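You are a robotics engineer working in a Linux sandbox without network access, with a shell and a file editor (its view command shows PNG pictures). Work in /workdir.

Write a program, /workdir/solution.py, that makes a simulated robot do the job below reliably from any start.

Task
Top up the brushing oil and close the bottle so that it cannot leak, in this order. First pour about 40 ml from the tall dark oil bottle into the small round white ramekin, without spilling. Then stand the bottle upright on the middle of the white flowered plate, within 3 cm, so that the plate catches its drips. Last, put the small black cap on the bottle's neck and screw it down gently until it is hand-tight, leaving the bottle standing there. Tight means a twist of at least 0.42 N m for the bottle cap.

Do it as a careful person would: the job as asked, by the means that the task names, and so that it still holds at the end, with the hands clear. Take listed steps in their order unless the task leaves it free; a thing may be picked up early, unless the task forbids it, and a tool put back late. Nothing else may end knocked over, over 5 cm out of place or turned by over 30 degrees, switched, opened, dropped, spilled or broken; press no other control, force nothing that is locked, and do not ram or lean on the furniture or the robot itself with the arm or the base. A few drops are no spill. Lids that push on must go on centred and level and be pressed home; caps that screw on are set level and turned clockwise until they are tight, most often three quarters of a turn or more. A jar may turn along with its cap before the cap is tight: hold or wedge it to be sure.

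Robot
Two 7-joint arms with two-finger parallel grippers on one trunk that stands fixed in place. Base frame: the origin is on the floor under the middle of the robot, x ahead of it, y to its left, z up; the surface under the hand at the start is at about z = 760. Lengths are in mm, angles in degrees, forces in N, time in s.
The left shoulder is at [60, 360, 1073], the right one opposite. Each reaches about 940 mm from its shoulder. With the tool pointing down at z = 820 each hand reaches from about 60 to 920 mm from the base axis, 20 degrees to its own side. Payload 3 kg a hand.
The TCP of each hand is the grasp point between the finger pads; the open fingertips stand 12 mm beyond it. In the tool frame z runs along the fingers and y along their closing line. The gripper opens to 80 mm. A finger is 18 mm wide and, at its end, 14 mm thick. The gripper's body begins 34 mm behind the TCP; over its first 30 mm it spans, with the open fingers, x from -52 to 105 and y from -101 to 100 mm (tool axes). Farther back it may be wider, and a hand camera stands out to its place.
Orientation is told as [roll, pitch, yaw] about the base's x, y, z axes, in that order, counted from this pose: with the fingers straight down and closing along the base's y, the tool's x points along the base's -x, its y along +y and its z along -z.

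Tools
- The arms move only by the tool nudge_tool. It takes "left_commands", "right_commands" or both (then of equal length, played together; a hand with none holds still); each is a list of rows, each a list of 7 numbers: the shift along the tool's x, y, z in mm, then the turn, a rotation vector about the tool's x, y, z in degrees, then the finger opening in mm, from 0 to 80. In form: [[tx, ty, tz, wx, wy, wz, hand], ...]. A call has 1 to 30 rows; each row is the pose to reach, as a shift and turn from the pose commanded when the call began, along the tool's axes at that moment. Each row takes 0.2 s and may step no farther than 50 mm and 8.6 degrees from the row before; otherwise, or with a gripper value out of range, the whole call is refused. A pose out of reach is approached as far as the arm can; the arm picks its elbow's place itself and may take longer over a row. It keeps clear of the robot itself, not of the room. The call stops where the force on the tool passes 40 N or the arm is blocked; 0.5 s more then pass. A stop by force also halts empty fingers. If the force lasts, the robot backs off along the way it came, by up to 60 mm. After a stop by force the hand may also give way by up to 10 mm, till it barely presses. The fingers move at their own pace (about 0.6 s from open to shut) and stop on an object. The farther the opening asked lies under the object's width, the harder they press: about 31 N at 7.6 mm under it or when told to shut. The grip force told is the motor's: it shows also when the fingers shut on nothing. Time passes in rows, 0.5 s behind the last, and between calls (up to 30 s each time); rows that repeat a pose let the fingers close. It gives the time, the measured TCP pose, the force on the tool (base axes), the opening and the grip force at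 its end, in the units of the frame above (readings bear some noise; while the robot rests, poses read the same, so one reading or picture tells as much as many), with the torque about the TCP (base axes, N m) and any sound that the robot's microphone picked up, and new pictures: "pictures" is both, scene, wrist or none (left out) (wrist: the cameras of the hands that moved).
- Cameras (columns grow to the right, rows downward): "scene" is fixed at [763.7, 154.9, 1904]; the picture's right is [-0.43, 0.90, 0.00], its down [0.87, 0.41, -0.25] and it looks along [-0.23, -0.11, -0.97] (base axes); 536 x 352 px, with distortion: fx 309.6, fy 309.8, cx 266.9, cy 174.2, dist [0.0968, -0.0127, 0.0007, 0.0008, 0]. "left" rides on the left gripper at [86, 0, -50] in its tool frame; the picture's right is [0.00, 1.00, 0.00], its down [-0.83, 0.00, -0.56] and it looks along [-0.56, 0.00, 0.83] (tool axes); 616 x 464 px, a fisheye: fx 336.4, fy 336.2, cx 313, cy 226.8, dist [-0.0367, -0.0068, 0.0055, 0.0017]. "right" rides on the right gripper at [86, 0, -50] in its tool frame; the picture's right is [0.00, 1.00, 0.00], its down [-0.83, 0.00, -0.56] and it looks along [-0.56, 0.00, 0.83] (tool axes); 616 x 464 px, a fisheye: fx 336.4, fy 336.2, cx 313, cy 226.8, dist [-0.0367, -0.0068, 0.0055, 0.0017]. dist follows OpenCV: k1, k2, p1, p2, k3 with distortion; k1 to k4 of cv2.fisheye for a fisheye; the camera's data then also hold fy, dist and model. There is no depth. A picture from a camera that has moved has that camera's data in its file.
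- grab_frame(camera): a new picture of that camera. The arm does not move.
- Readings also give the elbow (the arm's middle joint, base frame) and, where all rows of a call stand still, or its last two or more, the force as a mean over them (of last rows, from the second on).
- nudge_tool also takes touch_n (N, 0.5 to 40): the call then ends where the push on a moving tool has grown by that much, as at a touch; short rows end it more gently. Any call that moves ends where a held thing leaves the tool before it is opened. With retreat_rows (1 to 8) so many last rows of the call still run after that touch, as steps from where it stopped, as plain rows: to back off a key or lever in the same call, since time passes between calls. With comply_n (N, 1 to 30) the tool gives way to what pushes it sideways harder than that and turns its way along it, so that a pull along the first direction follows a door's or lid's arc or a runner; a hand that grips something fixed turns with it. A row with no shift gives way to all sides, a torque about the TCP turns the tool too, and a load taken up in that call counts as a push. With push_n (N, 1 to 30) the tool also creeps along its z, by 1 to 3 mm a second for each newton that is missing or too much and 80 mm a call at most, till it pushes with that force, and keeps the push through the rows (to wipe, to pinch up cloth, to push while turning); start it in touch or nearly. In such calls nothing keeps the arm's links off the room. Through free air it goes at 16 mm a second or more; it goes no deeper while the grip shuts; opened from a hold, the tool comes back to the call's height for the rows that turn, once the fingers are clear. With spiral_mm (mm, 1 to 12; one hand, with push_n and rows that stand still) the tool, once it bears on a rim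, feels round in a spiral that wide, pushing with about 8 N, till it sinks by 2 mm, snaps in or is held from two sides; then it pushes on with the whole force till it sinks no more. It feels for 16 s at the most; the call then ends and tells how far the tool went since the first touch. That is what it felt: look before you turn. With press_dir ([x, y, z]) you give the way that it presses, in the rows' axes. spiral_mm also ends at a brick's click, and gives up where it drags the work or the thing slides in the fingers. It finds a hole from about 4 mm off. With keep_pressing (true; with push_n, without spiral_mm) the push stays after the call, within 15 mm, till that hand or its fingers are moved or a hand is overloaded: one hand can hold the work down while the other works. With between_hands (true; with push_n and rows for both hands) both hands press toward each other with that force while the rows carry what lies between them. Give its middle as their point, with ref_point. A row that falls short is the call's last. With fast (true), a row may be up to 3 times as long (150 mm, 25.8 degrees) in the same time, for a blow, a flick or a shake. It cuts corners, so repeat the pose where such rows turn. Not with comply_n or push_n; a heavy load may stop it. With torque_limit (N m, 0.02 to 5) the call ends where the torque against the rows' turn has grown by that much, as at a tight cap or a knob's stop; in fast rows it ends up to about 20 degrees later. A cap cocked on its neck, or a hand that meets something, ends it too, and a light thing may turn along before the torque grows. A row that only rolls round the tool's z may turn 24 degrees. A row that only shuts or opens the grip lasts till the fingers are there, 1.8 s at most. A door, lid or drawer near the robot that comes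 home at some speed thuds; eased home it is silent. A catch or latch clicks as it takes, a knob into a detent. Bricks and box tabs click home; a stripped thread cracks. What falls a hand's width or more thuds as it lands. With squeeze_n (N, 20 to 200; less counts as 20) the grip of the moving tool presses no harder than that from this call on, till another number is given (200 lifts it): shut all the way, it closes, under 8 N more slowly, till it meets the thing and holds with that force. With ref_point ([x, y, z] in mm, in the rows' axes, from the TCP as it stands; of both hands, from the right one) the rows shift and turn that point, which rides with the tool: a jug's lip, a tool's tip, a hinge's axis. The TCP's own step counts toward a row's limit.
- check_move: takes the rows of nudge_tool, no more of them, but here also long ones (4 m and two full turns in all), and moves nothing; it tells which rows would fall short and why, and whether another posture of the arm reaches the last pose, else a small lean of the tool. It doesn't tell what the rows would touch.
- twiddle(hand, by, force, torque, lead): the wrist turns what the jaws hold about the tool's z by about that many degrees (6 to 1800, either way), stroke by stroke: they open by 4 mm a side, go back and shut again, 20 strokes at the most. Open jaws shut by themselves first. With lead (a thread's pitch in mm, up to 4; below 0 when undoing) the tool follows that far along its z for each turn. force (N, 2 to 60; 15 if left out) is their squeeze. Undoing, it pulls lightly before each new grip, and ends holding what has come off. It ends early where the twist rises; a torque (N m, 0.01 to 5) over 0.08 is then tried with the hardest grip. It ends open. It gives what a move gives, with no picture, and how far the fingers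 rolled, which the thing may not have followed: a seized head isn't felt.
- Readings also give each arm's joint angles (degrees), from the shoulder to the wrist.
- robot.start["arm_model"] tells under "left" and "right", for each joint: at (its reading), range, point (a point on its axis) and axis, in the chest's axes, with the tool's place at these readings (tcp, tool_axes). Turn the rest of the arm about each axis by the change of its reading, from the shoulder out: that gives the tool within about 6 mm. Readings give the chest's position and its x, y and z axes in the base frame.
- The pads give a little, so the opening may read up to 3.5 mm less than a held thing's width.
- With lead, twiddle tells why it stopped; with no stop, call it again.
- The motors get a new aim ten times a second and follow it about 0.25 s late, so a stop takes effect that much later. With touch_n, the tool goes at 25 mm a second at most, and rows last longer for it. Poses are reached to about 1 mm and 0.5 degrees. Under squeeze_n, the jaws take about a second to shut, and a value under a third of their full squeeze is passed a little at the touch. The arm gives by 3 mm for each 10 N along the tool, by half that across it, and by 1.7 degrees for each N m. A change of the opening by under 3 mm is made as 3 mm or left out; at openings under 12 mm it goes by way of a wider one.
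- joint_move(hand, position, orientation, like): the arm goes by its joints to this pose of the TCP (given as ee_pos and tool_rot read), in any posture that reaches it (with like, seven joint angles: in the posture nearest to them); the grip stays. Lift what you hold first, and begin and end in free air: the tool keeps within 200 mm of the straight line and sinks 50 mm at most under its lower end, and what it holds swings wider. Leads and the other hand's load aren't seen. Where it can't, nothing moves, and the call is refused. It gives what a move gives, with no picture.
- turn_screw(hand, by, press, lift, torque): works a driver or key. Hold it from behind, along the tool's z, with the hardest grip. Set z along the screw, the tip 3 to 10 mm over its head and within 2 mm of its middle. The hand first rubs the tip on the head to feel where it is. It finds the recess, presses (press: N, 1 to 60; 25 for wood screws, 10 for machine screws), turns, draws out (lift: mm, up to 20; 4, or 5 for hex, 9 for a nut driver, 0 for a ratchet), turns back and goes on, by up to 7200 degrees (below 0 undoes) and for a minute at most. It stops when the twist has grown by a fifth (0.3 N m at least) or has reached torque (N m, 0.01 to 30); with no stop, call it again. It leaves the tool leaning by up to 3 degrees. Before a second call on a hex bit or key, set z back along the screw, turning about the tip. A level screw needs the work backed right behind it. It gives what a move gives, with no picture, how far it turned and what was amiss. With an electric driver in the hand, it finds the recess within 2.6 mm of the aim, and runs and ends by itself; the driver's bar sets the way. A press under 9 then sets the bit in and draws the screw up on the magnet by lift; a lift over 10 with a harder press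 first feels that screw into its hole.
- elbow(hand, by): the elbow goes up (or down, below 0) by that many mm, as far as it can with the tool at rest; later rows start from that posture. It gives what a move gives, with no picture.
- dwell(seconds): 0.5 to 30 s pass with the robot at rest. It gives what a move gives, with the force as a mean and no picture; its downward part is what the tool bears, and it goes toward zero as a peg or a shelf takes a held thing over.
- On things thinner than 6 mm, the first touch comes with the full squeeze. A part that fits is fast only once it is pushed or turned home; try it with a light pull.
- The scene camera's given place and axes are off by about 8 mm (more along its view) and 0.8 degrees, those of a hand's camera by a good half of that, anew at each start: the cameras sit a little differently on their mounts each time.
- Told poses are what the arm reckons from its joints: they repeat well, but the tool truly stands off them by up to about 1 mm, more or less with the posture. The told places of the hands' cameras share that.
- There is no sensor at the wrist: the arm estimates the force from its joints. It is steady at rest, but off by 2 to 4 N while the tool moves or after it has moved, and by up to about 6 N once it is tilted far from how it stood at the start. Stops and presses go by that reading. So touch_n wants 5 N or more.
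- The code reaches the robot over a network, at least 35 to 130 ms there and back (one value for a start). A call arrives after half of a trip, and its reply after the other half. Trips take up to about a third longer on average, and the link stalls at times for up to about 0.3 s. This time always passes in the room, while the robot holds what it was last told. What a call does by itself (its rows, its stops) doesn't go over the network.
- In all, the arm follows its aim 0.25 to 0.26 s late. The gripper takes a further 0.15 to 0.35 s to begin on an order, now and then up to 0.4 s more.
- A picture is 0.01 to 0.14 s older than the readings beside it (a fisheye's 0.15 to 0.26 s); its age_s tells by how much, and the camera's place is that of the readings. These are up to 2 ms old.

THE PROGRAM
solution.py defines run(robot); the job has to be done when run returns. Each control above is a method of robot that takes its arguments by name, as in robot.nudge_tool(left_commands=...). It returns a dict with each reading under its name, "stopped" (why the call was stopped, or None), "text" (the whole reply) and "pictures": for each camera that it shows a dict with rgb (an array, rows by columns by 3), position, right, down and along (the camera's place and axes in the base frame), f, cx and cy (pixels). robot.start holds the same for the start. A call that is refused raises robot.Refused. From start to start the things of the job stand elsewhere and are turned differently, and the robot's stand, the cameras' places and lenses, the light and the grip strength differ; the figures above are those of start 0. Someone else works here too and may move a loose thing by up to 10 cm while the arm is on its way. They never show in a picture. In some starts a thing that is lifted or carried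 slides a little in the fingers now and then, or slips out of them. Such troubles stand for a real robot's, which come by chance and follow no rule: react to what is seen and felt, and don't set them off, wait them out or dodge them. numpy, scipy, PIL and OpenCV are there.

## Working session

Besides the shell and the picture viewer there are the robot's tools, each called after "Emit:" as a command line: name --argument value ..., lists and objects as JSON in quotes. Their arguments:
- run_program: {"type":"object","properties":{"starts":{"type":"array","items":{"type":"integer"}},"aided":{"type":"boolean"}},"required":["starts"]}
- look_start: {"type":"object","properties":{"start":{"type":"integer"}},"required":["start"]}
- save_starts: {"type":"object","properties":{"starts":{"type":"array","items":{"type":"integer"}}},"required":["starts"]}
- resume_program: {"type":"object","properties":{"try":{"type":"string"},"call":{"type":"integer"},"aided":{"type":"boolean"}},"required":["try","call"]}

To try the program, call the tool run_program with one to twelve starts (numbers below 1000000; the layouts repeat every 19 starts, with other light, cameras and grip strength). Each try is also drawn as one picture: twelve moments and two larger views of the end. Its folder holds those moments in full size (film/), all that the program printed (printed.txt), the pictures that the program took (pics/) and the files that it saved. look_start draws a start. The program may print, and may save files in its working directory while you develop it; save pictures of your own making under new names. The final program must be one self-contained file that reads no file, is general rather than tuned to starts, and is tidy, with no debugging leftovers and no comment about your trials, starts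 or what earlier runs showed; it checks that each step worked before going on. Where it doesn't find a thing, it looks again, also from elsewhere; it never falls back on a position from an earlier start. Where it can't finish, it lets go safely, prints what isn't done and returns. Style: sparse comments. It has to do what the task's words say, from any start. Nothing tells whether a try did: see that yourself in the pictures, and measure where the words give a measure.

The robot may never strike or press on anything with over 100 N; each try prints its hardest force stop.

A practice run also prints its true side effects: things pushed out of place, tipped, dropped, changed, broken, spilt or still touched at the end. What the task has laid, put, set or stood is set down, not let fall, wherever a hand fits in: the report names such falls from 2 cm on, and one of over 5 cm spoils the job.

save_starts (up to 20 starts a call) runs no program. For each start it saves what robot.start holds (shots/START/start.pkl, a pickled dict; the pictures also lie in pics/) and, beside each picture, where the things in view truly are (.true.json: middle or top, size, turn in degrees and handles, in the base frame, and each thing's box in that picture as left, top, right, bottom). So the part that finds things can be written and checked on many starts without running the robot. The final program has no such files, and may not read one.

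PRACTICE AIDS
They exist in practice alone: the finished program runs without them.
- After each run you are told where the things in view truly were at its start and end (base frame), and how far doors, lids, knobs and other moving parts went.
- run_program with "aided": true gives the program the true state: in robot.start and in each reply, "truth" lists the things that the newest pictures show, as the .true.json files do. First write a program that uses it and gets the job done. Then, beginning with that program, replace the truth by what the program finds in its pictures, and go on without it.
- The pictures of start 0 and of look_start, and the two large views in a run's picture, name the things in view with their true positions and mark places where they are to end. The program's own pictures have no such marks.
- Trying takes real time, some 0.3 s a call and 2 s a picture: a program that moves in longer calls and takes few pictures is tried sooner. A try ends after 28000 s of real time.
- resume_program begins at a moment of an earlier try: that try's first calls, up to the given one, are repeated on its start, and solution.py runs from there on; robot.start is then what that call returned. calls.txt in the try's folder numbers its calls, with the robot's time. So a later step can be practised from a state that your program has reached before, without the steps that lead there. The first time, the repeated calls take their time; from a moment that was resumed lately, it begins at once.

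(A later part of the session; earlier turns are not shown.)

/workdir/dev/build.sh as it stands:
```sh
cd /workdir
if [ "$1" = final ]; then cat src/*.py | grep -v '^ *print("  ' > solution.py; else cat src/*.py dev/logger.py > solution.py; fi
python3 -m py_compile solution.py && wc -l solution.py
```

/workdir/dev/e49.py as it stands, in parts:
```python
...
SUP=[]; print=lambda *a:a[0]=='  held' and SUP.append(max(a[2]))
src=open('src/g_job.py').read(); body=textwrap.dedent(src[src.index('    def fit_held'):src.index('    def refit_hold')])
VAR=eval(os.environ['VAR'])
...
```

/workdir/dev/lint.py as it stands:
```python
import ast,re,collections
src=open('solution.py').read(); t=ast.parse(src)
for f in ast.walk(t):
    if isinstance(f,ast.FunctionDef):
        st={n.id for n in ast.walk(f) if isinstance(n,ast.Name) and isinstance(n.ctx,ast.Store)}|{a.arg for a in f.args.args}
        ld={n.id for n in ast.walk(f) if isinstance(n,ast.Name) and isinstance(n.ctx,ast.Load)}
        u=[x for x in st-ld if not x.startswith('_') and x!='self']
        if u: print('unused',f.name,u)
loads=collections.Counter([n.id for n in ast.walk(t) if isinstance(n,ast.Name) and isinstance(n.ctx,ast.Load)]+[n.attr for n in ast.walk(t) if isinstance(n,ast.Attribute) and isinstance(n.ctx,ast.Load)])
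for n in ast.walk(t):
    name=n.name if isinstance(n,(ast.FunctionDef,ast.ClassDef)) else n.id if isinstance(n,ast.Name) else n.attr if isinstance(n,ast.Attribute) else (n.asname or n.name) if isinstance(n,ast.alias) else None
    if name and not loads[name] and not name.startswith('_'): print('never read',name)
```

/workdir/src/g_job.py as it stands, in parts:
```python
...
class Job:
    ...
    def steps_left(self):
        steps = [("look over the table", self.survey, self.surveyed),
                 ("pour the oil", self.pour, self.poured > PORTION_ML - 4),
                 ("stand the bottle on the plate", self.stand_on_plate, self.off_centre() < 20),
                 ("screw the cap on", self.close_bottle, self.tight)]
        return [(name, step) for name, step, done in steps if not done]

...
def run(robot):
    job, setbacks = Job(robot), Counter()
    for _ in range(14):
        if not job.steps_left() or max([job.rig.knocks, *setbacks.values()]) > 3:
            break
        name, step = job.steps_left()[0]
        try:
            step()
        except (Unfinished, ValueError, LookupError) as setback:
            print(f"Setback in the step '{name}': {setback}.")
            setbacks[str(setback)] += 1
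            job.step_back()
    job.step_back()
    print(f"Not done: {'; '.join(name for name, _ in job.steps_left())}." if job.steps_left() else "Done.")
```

View /workdir/tmp/s221.png

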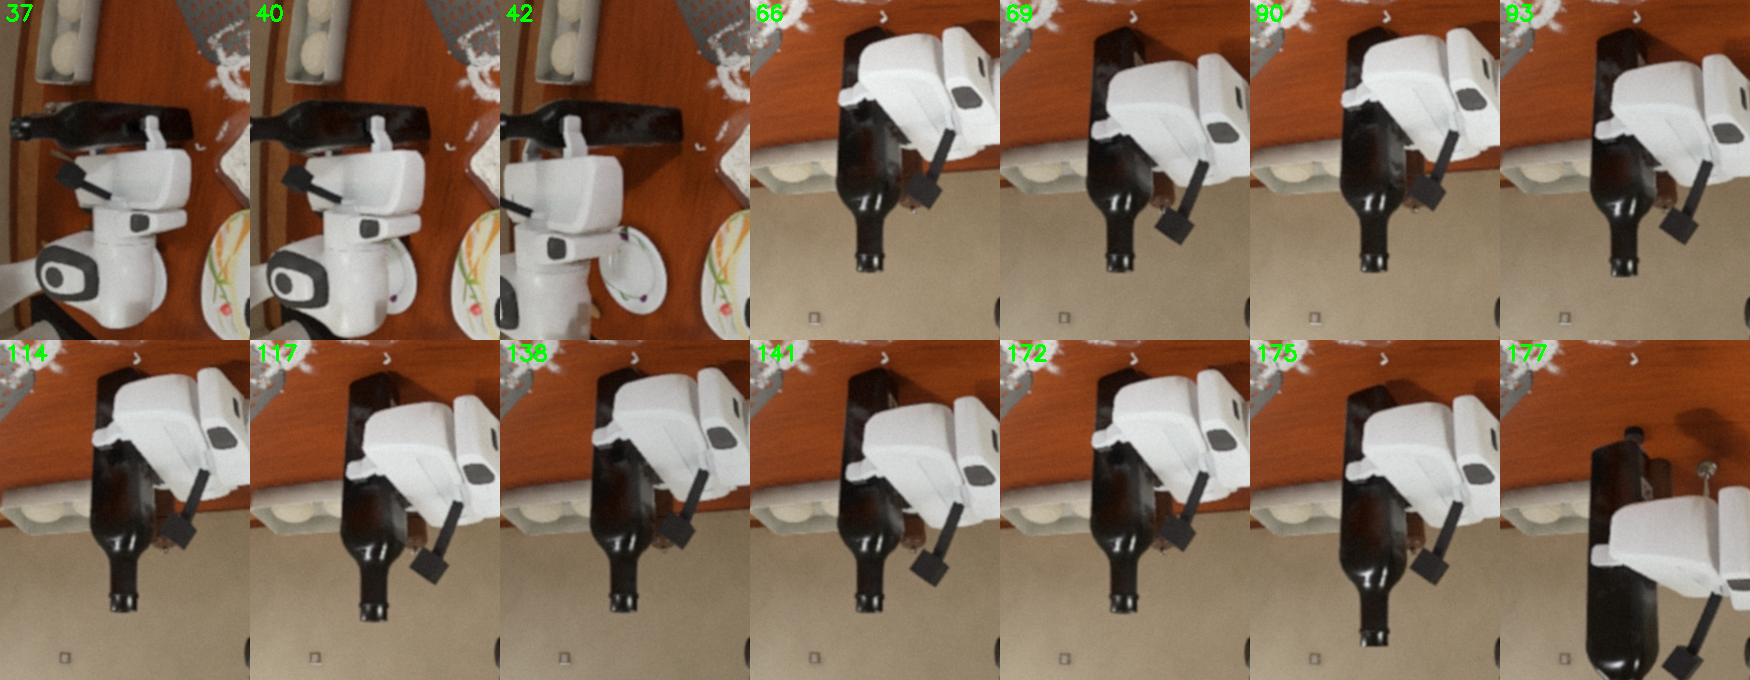

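View /workdir/runs/034_start220/film.png

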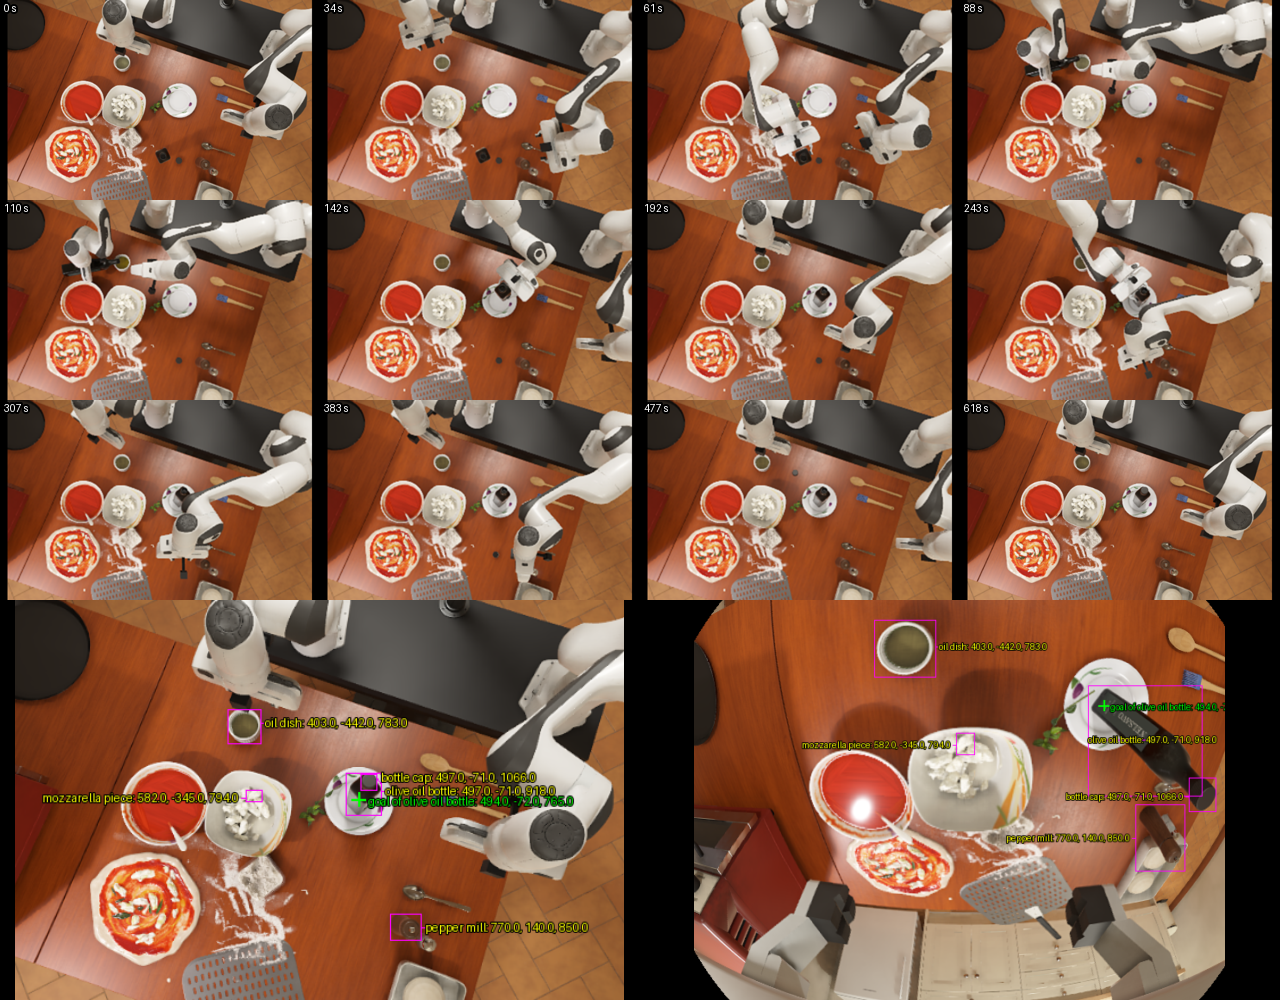

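```bash
cd /workdir && cmp solution.py runs/034_start221/solution.py && echo same && for d in runs/034_*; do echo "$d $(grep -c Setback $d/printed.txt) $(tail -1 $d/printed.txt)"; done; grep -l "kept slipping" runs/*/printed.txt; for f in runs/0[23]*/printed.txt; do n=$(grep -c "cap slipped" $f); [ $n -gt 1 ] && echo "$f $n"; done
```

```text
same
runs/034_start210 0 Done.
runs/034_start211 0 Done.
runs/034_start212 0 Done.
runs/034_start213 1 Done.
runs/034_start214 0 Done.
runs/034_start215 0 Done.
runs/034_start216 0 Done.
runs/034_start217 0 Done.
runs/034_start218 1 Done.
runs/034_start219 0 Done.
runs/034_start220 3 Done.
runs/034_start221 1 Done.
runs/034_start221/printed.txt
runs/028_start128/printed.txt 2
runs/034_start220/printed.txt 3
```

```bash
cd /workdir && python3 - <<'E'
p='src/g_job.py'; s=open(p).read()
old='''    for _ in range(14):
        if not job.steps_left() or max([job.rig.knocks, *setbacks.values()]) > 3:
'''
new='''    for _ in range(18):
        if not job.steps_left() or job.rig.knocks > 3 or max(setbacks.values(), default=0) > 5:
'''
assert s.count(old)==1
open(p,'w').write(s.replace(old,new))
E
sh dev/build.sh final && python3 dev/lint.py; awk 'length>120' solution.py; diff solution.py bak/solution_final_034.py; cp -r src bak/src_1645
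```

```text
1872 solution.py
never read run
1861,1862c1861,1862
<     for _ in range(18):
<         if not job.steps_left() or job.rig.knocks > 3 or max(setbacks.values(), default=0) > 5:
---
>     for _ in range(14):
>         if not job.steps_left() or max([job.rig.knocks, *setbacks.values()]) > 3:
```

Emit:
run_program --starts '[222,223,224,225,226,227,228,229,230,231,232,233]'

```text
start 222: the program ran to its end; ended at 369 s after 243 calls; force stops 0; side effects: none; picture: runs/035_start222/film.png
truly, at the start (base frame, mm): olive oil bottle middle [757.0, -46.0, 913.0], turned 48.0 degrees; oil dish middle [322.0, -341.0, 783.0], turned 40.0 degrees; plate top [409.0, -137.0, 765.0], turned -84.0 degrees; basil sprig middle [462.0, -223.0, 786.0], turned -92.0 degrees
truly, at the end (base frame, mm): olive oil bottle middle [411.0, -138.0, 918.0], turned -105.0 degrees; oil dish middle [322.0, -341.0, 783.0], turned 40.0 degrees; bottle cap middle [411.0, -138.0, 1066.0], turned -120.0 degrees; basil sprig middle [462.0, -224.0, 785.0], turned -91.0 degrees
Poured 39 ml.
The bottle stands 1 mm from the plate's middle.
The cap is tight at 0.60 N m after 361 degrees.
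The bottle stands 1 mm from the plate's middle.
Done.

start 223: the program ran to its end; ended at 306 s after 211 calls; force stops 0; side effects: none; picture: runs/035_start223/film.png
truly, at the start (base frame, mm): olive oil bottle middle [790.0, -16.0, 913.0], turned -135.0 degrees; oil dish middle [331.0, -313.0, 783.0], turned 126.0 degrees; plate top [330.0, -28.0, 765.0], turned -6.0 degrees
truly, at the end (base frame, mm): olive oil bottle middle [331.0, -22.0, 918.0], turned -15.0 degrees; oil dish middle [331.0, -313.0, 783.0], turned 126.0 degrees; plate top [330.0, -28.0, 765.0], turned -6.0 degrees; bottle cap middle [331.0, -22.0, 1066.0], turned 154.0 degrees
Poured 40 ml.
The bottle stands 4 mm from the plate's middle.
The cap is tight at 0.60 N m after 369 degrees.
The bottle stands 5 mm from the plate's middle.
Done.

start 224: the program ran to its end; ended at 319 s after 219 calls; force stops 0; side effects: none; picture: runs/035_start224/film.png
truly, at the start (base frame, mm): olive oil bottle middle [699.0, 67.0, 913.0], turned -53.0 degrees; oil dish middle [430.0, -299.0, 783.0], turned -10.0 degrees; plate top [500.0, 0.0, 765.0], turned -90.0 degrees
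truly, at the end (base frame, mm): olive oil bottle middle [500.0, -2.0, 918.0], turned -75.0 degrees; oil dish middle [430.0, -299.0, 783.0], turned -10.0 degrees; bottle cap middle [500.0, -2.0, 1066.0], turned -90.0 degrees
Poured 42 ml.
The bottle stands 0 mm from the plate's middle.
The cap is tight at 0.60 N m after 347 degrees.
The bottle stands 3 mm from the plate's middle.
Done.

start 225: the program ran to its end; ended at 307 s after 211 calls; force stops 0; side effects: none; picture: runs/035_start225/film.png
truly, at the start (base frame, mm): olive oil bottle middle [833.0, -80.0, 913.0], turned 14.0 degrees; oil dish middle [314.0, 33.0, 783.0], turned 12.0 degrees; plate top [525.0, 12.0, 765.0], turned -60.0 degrees
truly, at the end (base frame, mm): olive oil bottle middle [524.0, 10.0, 918.0], turned -105.0 degrees; oil dish middle [314.0, 33.0, 783.0], turned 12.0 degrees; bottle cap middle [524.0, 10.0, 1066.0], turned -110.0 degrees
Poured 40 ml.
The bottle stands 1 mm from the plate's middle.
The cap is tight at 0.60 N m after 354 degrees.
The bottle stands 1 mm from the plate's middle.
Done.

start 226: the program ran to its end; ended at 323 s after 218 calls; force stops 0; side effects: none; picture: runs/035_start226/film.png
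truly, at the start (base frame, mm): olive oil bottle middle [827.0, -59.0, 913.0], turned 3.0 degrees; oil dish middle [280.0, -297.0, 783.0], turned -174.0 degrees; plate top [441.0, -86.0, 765.0], turned -113.0 degrees; mozzarella piece middle [582.0, -345.0, 794.0], turned -80.0 degrees; pepper mill middle [770.0, 140.0, 850.0], turned -90.0 degrees; mozzarella piece middle [621.0, -363.0, 801.0], turned -56.0 degrees; basil sprig middle [448.0, -188.0, 785.0], turned -120.0 degrees; mozzarella piece middle [599.0, -315.0, 790.0], turned -100.0 degrees; mozzarella piece middle [584.0, -369.0, 795.0], turned -87.0 degrees; square bowl middle [634.0, -335.0, 804.0], turned -90.0 degrees; mozzarella piece middle [603.0, -342.0, 791.0], turned -92.0 degrees; mozzarella piece middle [613.0, -392.0, 805.0], turned -89.0 degrees; mozzarella piece middle [613.0, -335.0, 778.0], turned -104.0 degrees
truly, at the end (base frame, mm): olive oil bottle middle [444.0, -91.0, 918.0], turned 0.0 degrees; oil dish middle [280.0, -297.0, 783.0], turned -174.0 degrees; plate top [441.0, -86.0, 765.0], turned -113.0 degrees; bottle cap middle [444.0, -91.0, 1066.0], turned -83.0 degrees; mozzarella piece middle [582.0, -345.0, 794.0], turned -80.0 degrees; pepper mill middle [770.0, 140.0, 850.0], turned -90.0 degrees; mozzarella piece middle [621.0, -363.0, 801.0], turned -56.0 degrees; mozzarella piece middle [599.0, -315.0, 790.0], turned -100.0 degrees; mozzarella piece middle [584.0, -369.0, 795.0], turned -87.0 degrees; basil sprig middle [447.0, -189.0, 785.0], turned -119.0 degrees; square bowl middle [634.0, -335.0, 804.0], turned -90.0 degrees; mozzarella piece middle [603.0, -342.0, 791.0], turned -92.0 degrees; mozzarella piece middle [613.0, -392.0, 805.0], turned -89.0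 degrees; mozzarella piece middle [613.0, -335.0, 778.0], turned -104.0 degrees
Poured 38 ml.
The bottle stands 6 mm from the plate's middle.
The cap is tight at 0.60 N m after 338 degrees.
The bottle stands 5 mm from the plate's middle.
Done.

start 227: the program ran to its end; ended at 335 s after 219 calls; force stops 0; side effects: none; picture: runs/035_start227/film.png
truly, at the start (base frame, mm): olive oil bottle middle [800.0, -24.0, 913.0], turned -148.0 degrees; oil dish middle [292.0, -72.0, 783.0], turned -68.0 degrees; plate top [556.0, 10.0, 765.0], turned 143.0 degrees; pastry brush middle [400.0, 270.0, 766.0], turned -90.0 degrees
truly, at the end (base frame, mm): olive oil bottle middle [556.0, 9.0, 918.0], turned -120.0 degrees; oil dish middle [292.0, -72.0, 783.0], turned -68.0 degrees; plate top [556.0, 10.0, 765.0], turned 143.0 degrees; bottle cap middle [556.0, 9.0, 1066.0], turned -129.0 degrees; pastry brush middle [400.0, 270.0, 766.0], turned -90.0 degrees
Poured 41 ml.
The bottle stands 1 mm from the plate's middle.
The cap is tight at 0.60 N m after 368 degrees.
The bottle stands 2 mm from the plate's middle.
Done.

start 228: the program ran to its end; ended at 319 s after 219 calls; force stops 0; side effects: none; picture: runs/035_start228/film.png
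truly, at the start (base frame, mm): olive oil bottle middle [745.0, 185.0, 913.0], turned -22.0 degrees; oil dish middle [384.0, -246.0, 783.0], turned 65.0 degrees; plate top [385.0, 54.0, 765.0], turned -171.0 degrees
truly, at the end (base frame, mm): olive oil bottle middle [387.0, 59.0, 918.0], turned 30.0 degrees; oil dish middle [384.0, -246.0, 783.0], turned 65.0 degrees; bottle cap middle [387.0, 59.0, 1066.0], turned -54.0 degrees
truly, parts that move: oven power switch turns from 0 (shut) to 90 (open) degrees: 0 at the start, 0 to 0 on the way, 0 at the end
Poured 40 ml.
The bottle stands 5 mm from the plate's middle.
The cap is tight at 0.60 N m after 351 degrees.
The bottle stands 6 mm from the plate's middle.
Done.

start 229: the program ran to its end; ended at 286 s after 203 calls; force stops 0; side effects: none; picture: runs/035_start229/film.png
truly, at the start (base frame, mm): olive oil bottle middle [811.0, -42.0, 913.0], turned 139.0 degrees; oil dish middle [440.0, -475.0, 783.0], turned 171.0 degrees; plate top [442.0, -88.0, 765.0], turned -10.0 degrees; mozzarella piece middle [621.0, -363.0, 801.0], turned -56.0 degrees; mozzarella piece middle [614.0, -392.0, 805.0], turned -89.0 degrees; square bowl middle [634.0, -335.0, 804.0], turned -90.0 degrees; mozzarella piece middle [582.0, -344.0, 794.0], turned -80.0 degrees; mozzarella piece middle [584.0, -369.0, 795.0], turned -87.0 degrees; mozzarella piece middle [603.0, -342.0, 791.0], turned -92.0 degrees; mozzarella piece middle [599.0, -314.0, 790.0], turned -100.0 degrees; mozzarella piece middle [638.0, -398.0, 798.0], turned -91.0 degrees; mozzarella piece middle [660.0, -370.0, 795.0], turned -106.0 degrees; mozzarella piece middle [628.0, -363.0, 786.0], turned -84.0 degrees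; mozzarella piece middle [670.0, -343.0, 787.0], turned -174.0 degrees; mozzarella piece middle [597.0, -385.0, 784.0], turned -98.0 degrees; mozzarella piece middle [613.0, -335.0, 778.0], turned -104.0 degrees
truly, at the end (base frame, mm): olive oil bottle middle [440.0, -87.0, 918.0], turned -104.0 degrees; oil dish middle [440.0, -475.0, 783.0], turned 172.0 degrees; plate top [442.0, -88.0, 765.0], turned -10.0 degrees; bottle cap middle [440.0, -87.0, 1066.0], turned -2.0 degrees; mozzarella piece middle [621.0, -363.0, 801.0], turned -56.0 degrees; mozzarella piece middle [614.0, -392.0, 805.0], turned -89.0 degrees; square bowl middle [634.0, -335.0, 804.0], turned -90.0 degrees; mozzarella piece middle [582.0, -344.0, 794.0], turned -80.0 degrees; mozzarella piece middle [584.0, -369.0, 795.0], turned -87.0 degrees; mozzarella piece middle [603.0, -342.0, 791.0], turned -92.0 degrees; mozzarella piece middle [599.0, -314.0, 790.0], turned -100.0 degrees; mozzarella piece middle [638.0, -398.0, 798.0], turned -91.0 degrees; mozzarella piece middle [660.0, -370.0, 795.0], turned -106.0 degrees; mozzarella piece middle [628.0, -363.0, 786.0], turned -84.0 degrees; mozzarella piece middle [670.0, -343.0, 787.0], turned -174.0 degrees; mozzarella piece middle [597.0, -385.0, 784.0], turned -98.0 degrees
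Poured 40 ml.
The bottle stands 0 mm from the plate's middle.
The cap is tight at 0.60 N m after 339 degrees.
The bottle stands 4 mm from the plate's middle.
Done.

start 230: the program ran to its end; ended at 367 s after 238 calls; force stops 0; side effects: none; picture: runs/035_start230/film.png
truly, at the start (base frame, mm): olive oil bottle middle [832.0, -59.0, 913.0], turned -128.0 degrees; oil dish middle [380.0, -202.0, 783.0], turned 36.0 degrees; plate top [606.0, 11.0, 765.0], turned -155.0 degrees
truly, at the end (base frame, mm): olive oil bottle middle [608.0, 12.0, 918.0], turned 30.0 degrees; oil dish middle [380.0, -202.0, 783.0], turned 36.0 degrees; plate top [606.0, 11.0, 765.0], turned -155.0 degrees; bottle cap middle [608.0, 12.0, 1066.0], turned -131.0 degrees
Poured 40 ml.
The bottle stands 2 mm from the plate's middle.
The cap is tight at 0.60 N m after 424 degrees.
The bottle stands 2 mm from the plate's middle.
Done.

start 231: the program ran to its end; ended at 340 s after 226 calls; force stops 0; side effects: none; picture: runs/035_start231/film.png
truly, at the start (base frame, mm): olive oil bottle middle [761.0, -32.0, 913.0], turned 8.0 degrees; oil dish middle [228.0, -378.0, 783.0], turned 108.0 degrees; plate top [304.0, -152.0, 765.0], turned -9.0 degrees
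truly, at the end (base frame, mm): olive oil bottle middle [305.0, -150.0, 918.0], turned 180.0 degrees; oil dish middle [228.0, -378.0, 783.0], turned 108.0 degrees; bottle cap middle [305.0, -150.0, 1066.0], turned -48.0 degrees
Poured 40 ml.
The bottle stands 1 mm from the plate's middle.
The cap is tight at 0.60 N m after 362 degrees.
The bottle stands 2 mm from the plate's middle.
Done.

start 232: the program ran to its end; ended at 311 s after 228 calls; force stops 0; side effects: none; picture: runs/035_start232/film.png
truly, at the start (base frame, mm): olive oil bottle middle [735.0, -17.0, 913.0], turned -110.0 degrees; oil dish middle [311.0, -171.0, 783.0], turned 83.0 degrees; plate top [516.0, -37.0, 765.0], turned -100.0 degrees; mozzarella piece middle [621.0, -313.0, 801.0], turned -56.0 degrees; mozzarella piece middle [614.0, -342.0, 805.0], turned -89.0 degrees; square bowl middle [634.0, -285.0, 804.0], turned -90.0 degrees; mozzarella piece middle [638.0, -348.0, 798.0], turned -91.0 degrees; mozzarella piece middle [660.0, -320.0, 795.0], turned -106.0 degrees; mozzarella piece middle [582.0, -294.0, 794.0], turned -80.0 degrees; mozzarella piece middle [603.0, -292.0, 791.0], turned -92.0 degrees; mozzarella piece middle [584.0, -319.0, 795.0], turned -87.0 degrees; mozzarella piece middle [599.0, -264.0, 790.0], turned -100.0 degrees; mozzarella piece middle [670.0, -293.0, 787.0], turned -174.0 degrees; mozzarella piece middle [628.0, -313.0, 786.0], turned -84.0 degrees; mozzarella piece middle [696.0, -291.0, 784.0], turned -96.0 degrees; mozzarella piece middle [625.0, -339.0, 785.0], turned -95.0 degrees
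truly, at the end (base frame, mm): olive oil bottle middle [515.0, -37.0, 918.0], turned 45.0 degrees; oil dish middle [311.0, -171.0, 783.0], turned 84.0 degrees; bottle cap middle [515.0, -37.0, 1066.0], turned 38.0 degrees; mozzarella piece middle [621.0, -313.0, 801.0], turned -56.0 degrees; mozzarella piece middle [614.0, -342.0, 805.0], turned -89.0 degrees; square bowl middle [634.0, -285.0, 804.0], turned -90.0 degrees; mozzarella piece middle [638.0, -348.0, 798.0], turned -91.0 degrees; mozzarella piece middle [660.0, -320.0, 795.0], turned -106.0 degrees; mozzarella piece middle [582.0, -294.0, 794.0], turned -80.0 degrees; mozzarella piece middle [603.0, -292.0, 791.0], turned -92.0 degrees; mozzarella piece middle [584.0, -319.0, 795.0], turned -87.0 degrees; mozzarella piece middle [599.0, -264.0, 790.0], turned -100.0 degrees; mozzarella piece middle [670.0, -293.0, 787.0], turned -174.0 degrees; mozzarella piece middle [628.0, -313.0, 786.0], turned -84.0 degrees; mozzarella piece middle [696.0, -291.0, 784.0], turned -96.0 degrees; mozzarella piece middle [625.0, -339.0, 785.0], turned -95.0 degrees
truly, parts that move: oven power switch turns from 0 (shut) to 90 (open) degrees: 0 at the start, 0 to 0 on the way, 0 at the end
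Poured 40 ml.
The bottle stands 1 mm from the plate's middle.
The cap is tight at 0.60 N m after 365 degrees.
The bottle stands 2 mm from the plate's middle.
Done.

start 233: the program ran to its end; ended at 329 s after 225 calls; force stops 0; side effects: none; picture: runs/035_start233/film.png
truly, at the start (base frame, mm): olive oil bottle middle [748.0, -31.0, 913.0], turned 23.0 degrees; oil dish middle [345.0, -260.0, 783.0], turned -157.0 degrees; plate top [412.0, 14.0, 765.0], turned 176.0 degrees; mozzarella piece middle [571.0, -313.0, 801.0], turned -56.0 degrees; mozzarella piece middle [532.0, -295.0, 794.0], turned -80.0 degrees; square bowl middle [584.0, -285.0, 804.0], turned -90.0 degrees; mozzarella piece middle [563.0, -342.0, 805.0], turned -89.0 degrees; mozzarella piece middle [534.0, -319.0, 795.0], turned -87.0 degrees; mozzarella piece middle [553.0, -292.0, 791.0], turned -92.0 degrees; mozzarella piece middle [549.0, -265.0, 790.0], turned -100.0 degrees; mozzarella piece middle [588.0, -348.0, 798.0], turned -91.0 degrees; mozzarella piece middle [610.0, -320.0, 795.0], turned -106.0 degrees; pepper mill middle [720.0, 190.0, 850.0], turned -90.0 degrees; mozzarella piece middle [578.0, -313.0, 786.0], turned -84.0 degrees; mozzarella piece middle [563.0, -285.0, 778.0], turned -104.0 degrees; mozzarella piece middle [547.0, -335.0, 784.0], turned -98.0 degrees
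truly, at the end (base frame, mm): olive oil bottle middle [412.0, 13.0, 918.0], turned 15.0 degrees; oil dish middle [345.0, -260.0, 783.0], turned -157.0 degrees; plate top [412.0, 14.0, 765.0], turned 176.0 degrees; bottle cap middle [412.0, 13.0, 1066.0], turned 162.0 degrees; mozzarella piece middle [571.0, -313.0, 801.0], turned -56.0 degrees; mozzarella piece middle [532.0, -295.0, 794.0], turned -80.0 degrees; square bowl middle [584.0, -285.0, 804.0], turned -90.0 degrees; mozzarella piece middle [563.0, -342.0, 805.0], turned -89.0 degrees; mozzarella piece middle [534.0, -319.0, 795.0], turned -87.0 degrees; mozzarella piece middle [553.0, -292.0, 791.0], turned -92.0 degrees; mozzarella piece middle [549.0, -265.0, 790.0], turned -100.0 degrees; mozzarella piece middle [588.0, -348.0, 798.0], turned -91.0 degrees; mozzarella piece middle [610.0, -320.0, 795.0], turned -106.0 degrees; pepper mill middle [720.0, 190.0, 850.0], turned -90.0 degrees; mozzarella piece middle [578.0, -313.0, 786.0], turned -84.0 degrees; mozzarella piece middle [563.0, -285.0, 778.0], turned -104.0 degrees
Poured 39 ml.
The bottle stands 1 mm from the plate's middle.
The cap is tight at 0.60 N m after 332 degrees.
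The bottle stands 3 mm from the plate's middle.
Done.
```

```bash
cd /workdir && cmp solution.py runs/035_start233/solution.py && echo same && cp solution.py bak/solution_final_035.py && python3 - <<'E'
import glob,cv2,numpy as np
ims=[]
for d in sorted(glob.glob('runs/035_*')):
    im=cv2.imread(d+'/film.png')[620:1000,120:560].copy()
    cv2.putText(im,d[-3:],(5,25),0,0.9,(0,255,0),2); ims.append(im)
cv2.imwrite('tmp/ends035.png',np.vstack([np.hstack(ims[k:k+4]) for k in range(0,12,4)]))
E
grep -n "#" solution.py | grep -v -- "-----"
```

```text
same
510:# Wrist, gripper body, the box on its back, and the camera on its stalk.
681:# A leg's routes(state) lists (waypoint states, price), each with the same number of waypoints.
682:# Its judge(postures) adds a price for the arm's joints at the waypoints.
920:# The bottle's state is that of its middle, the cap's that of its foot.
948:# A low grip is near the balance point. The steadying one is as high as leaves room for the cap.
1153:    # Looking
1257:    # Holding and letting go
1323:    # Taking the bottle
1453:    # Pouring
1519:    # Standing the bottle on the plate
1553:    # The cap
```

View /workdir/tmp/ends035.png

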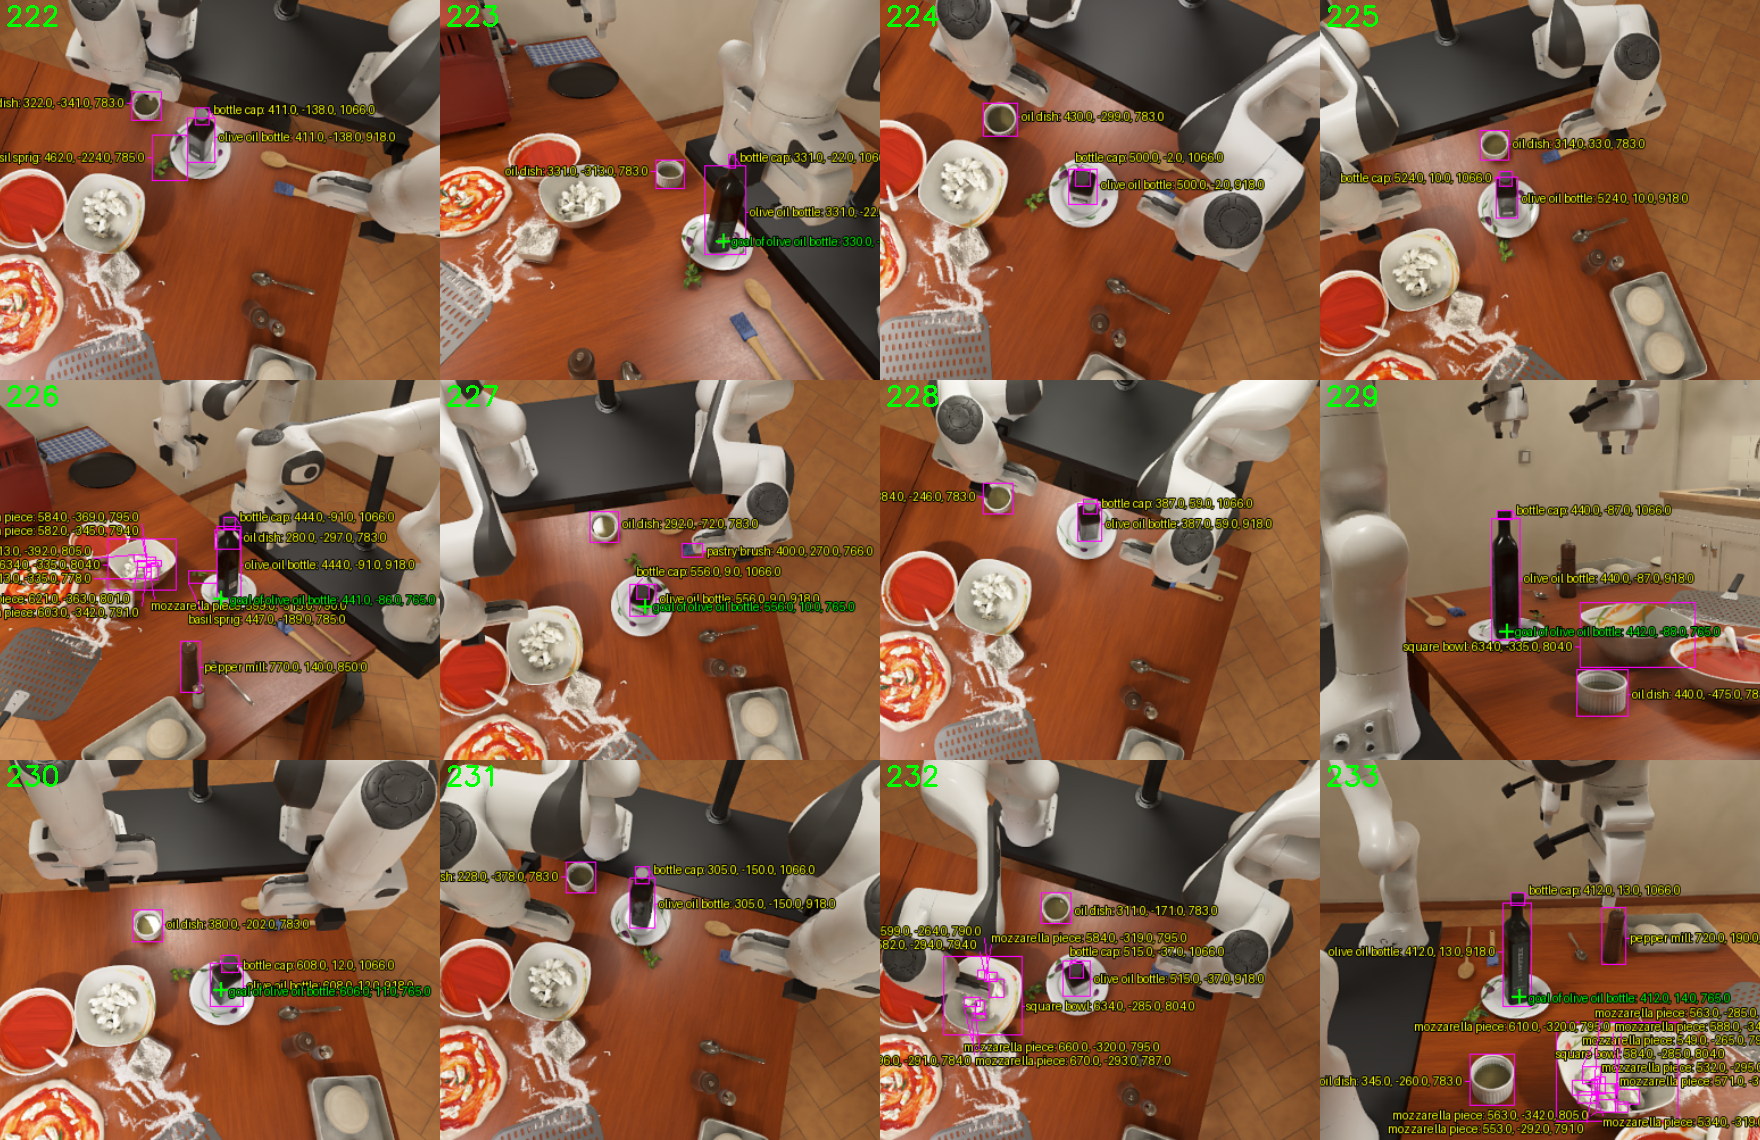

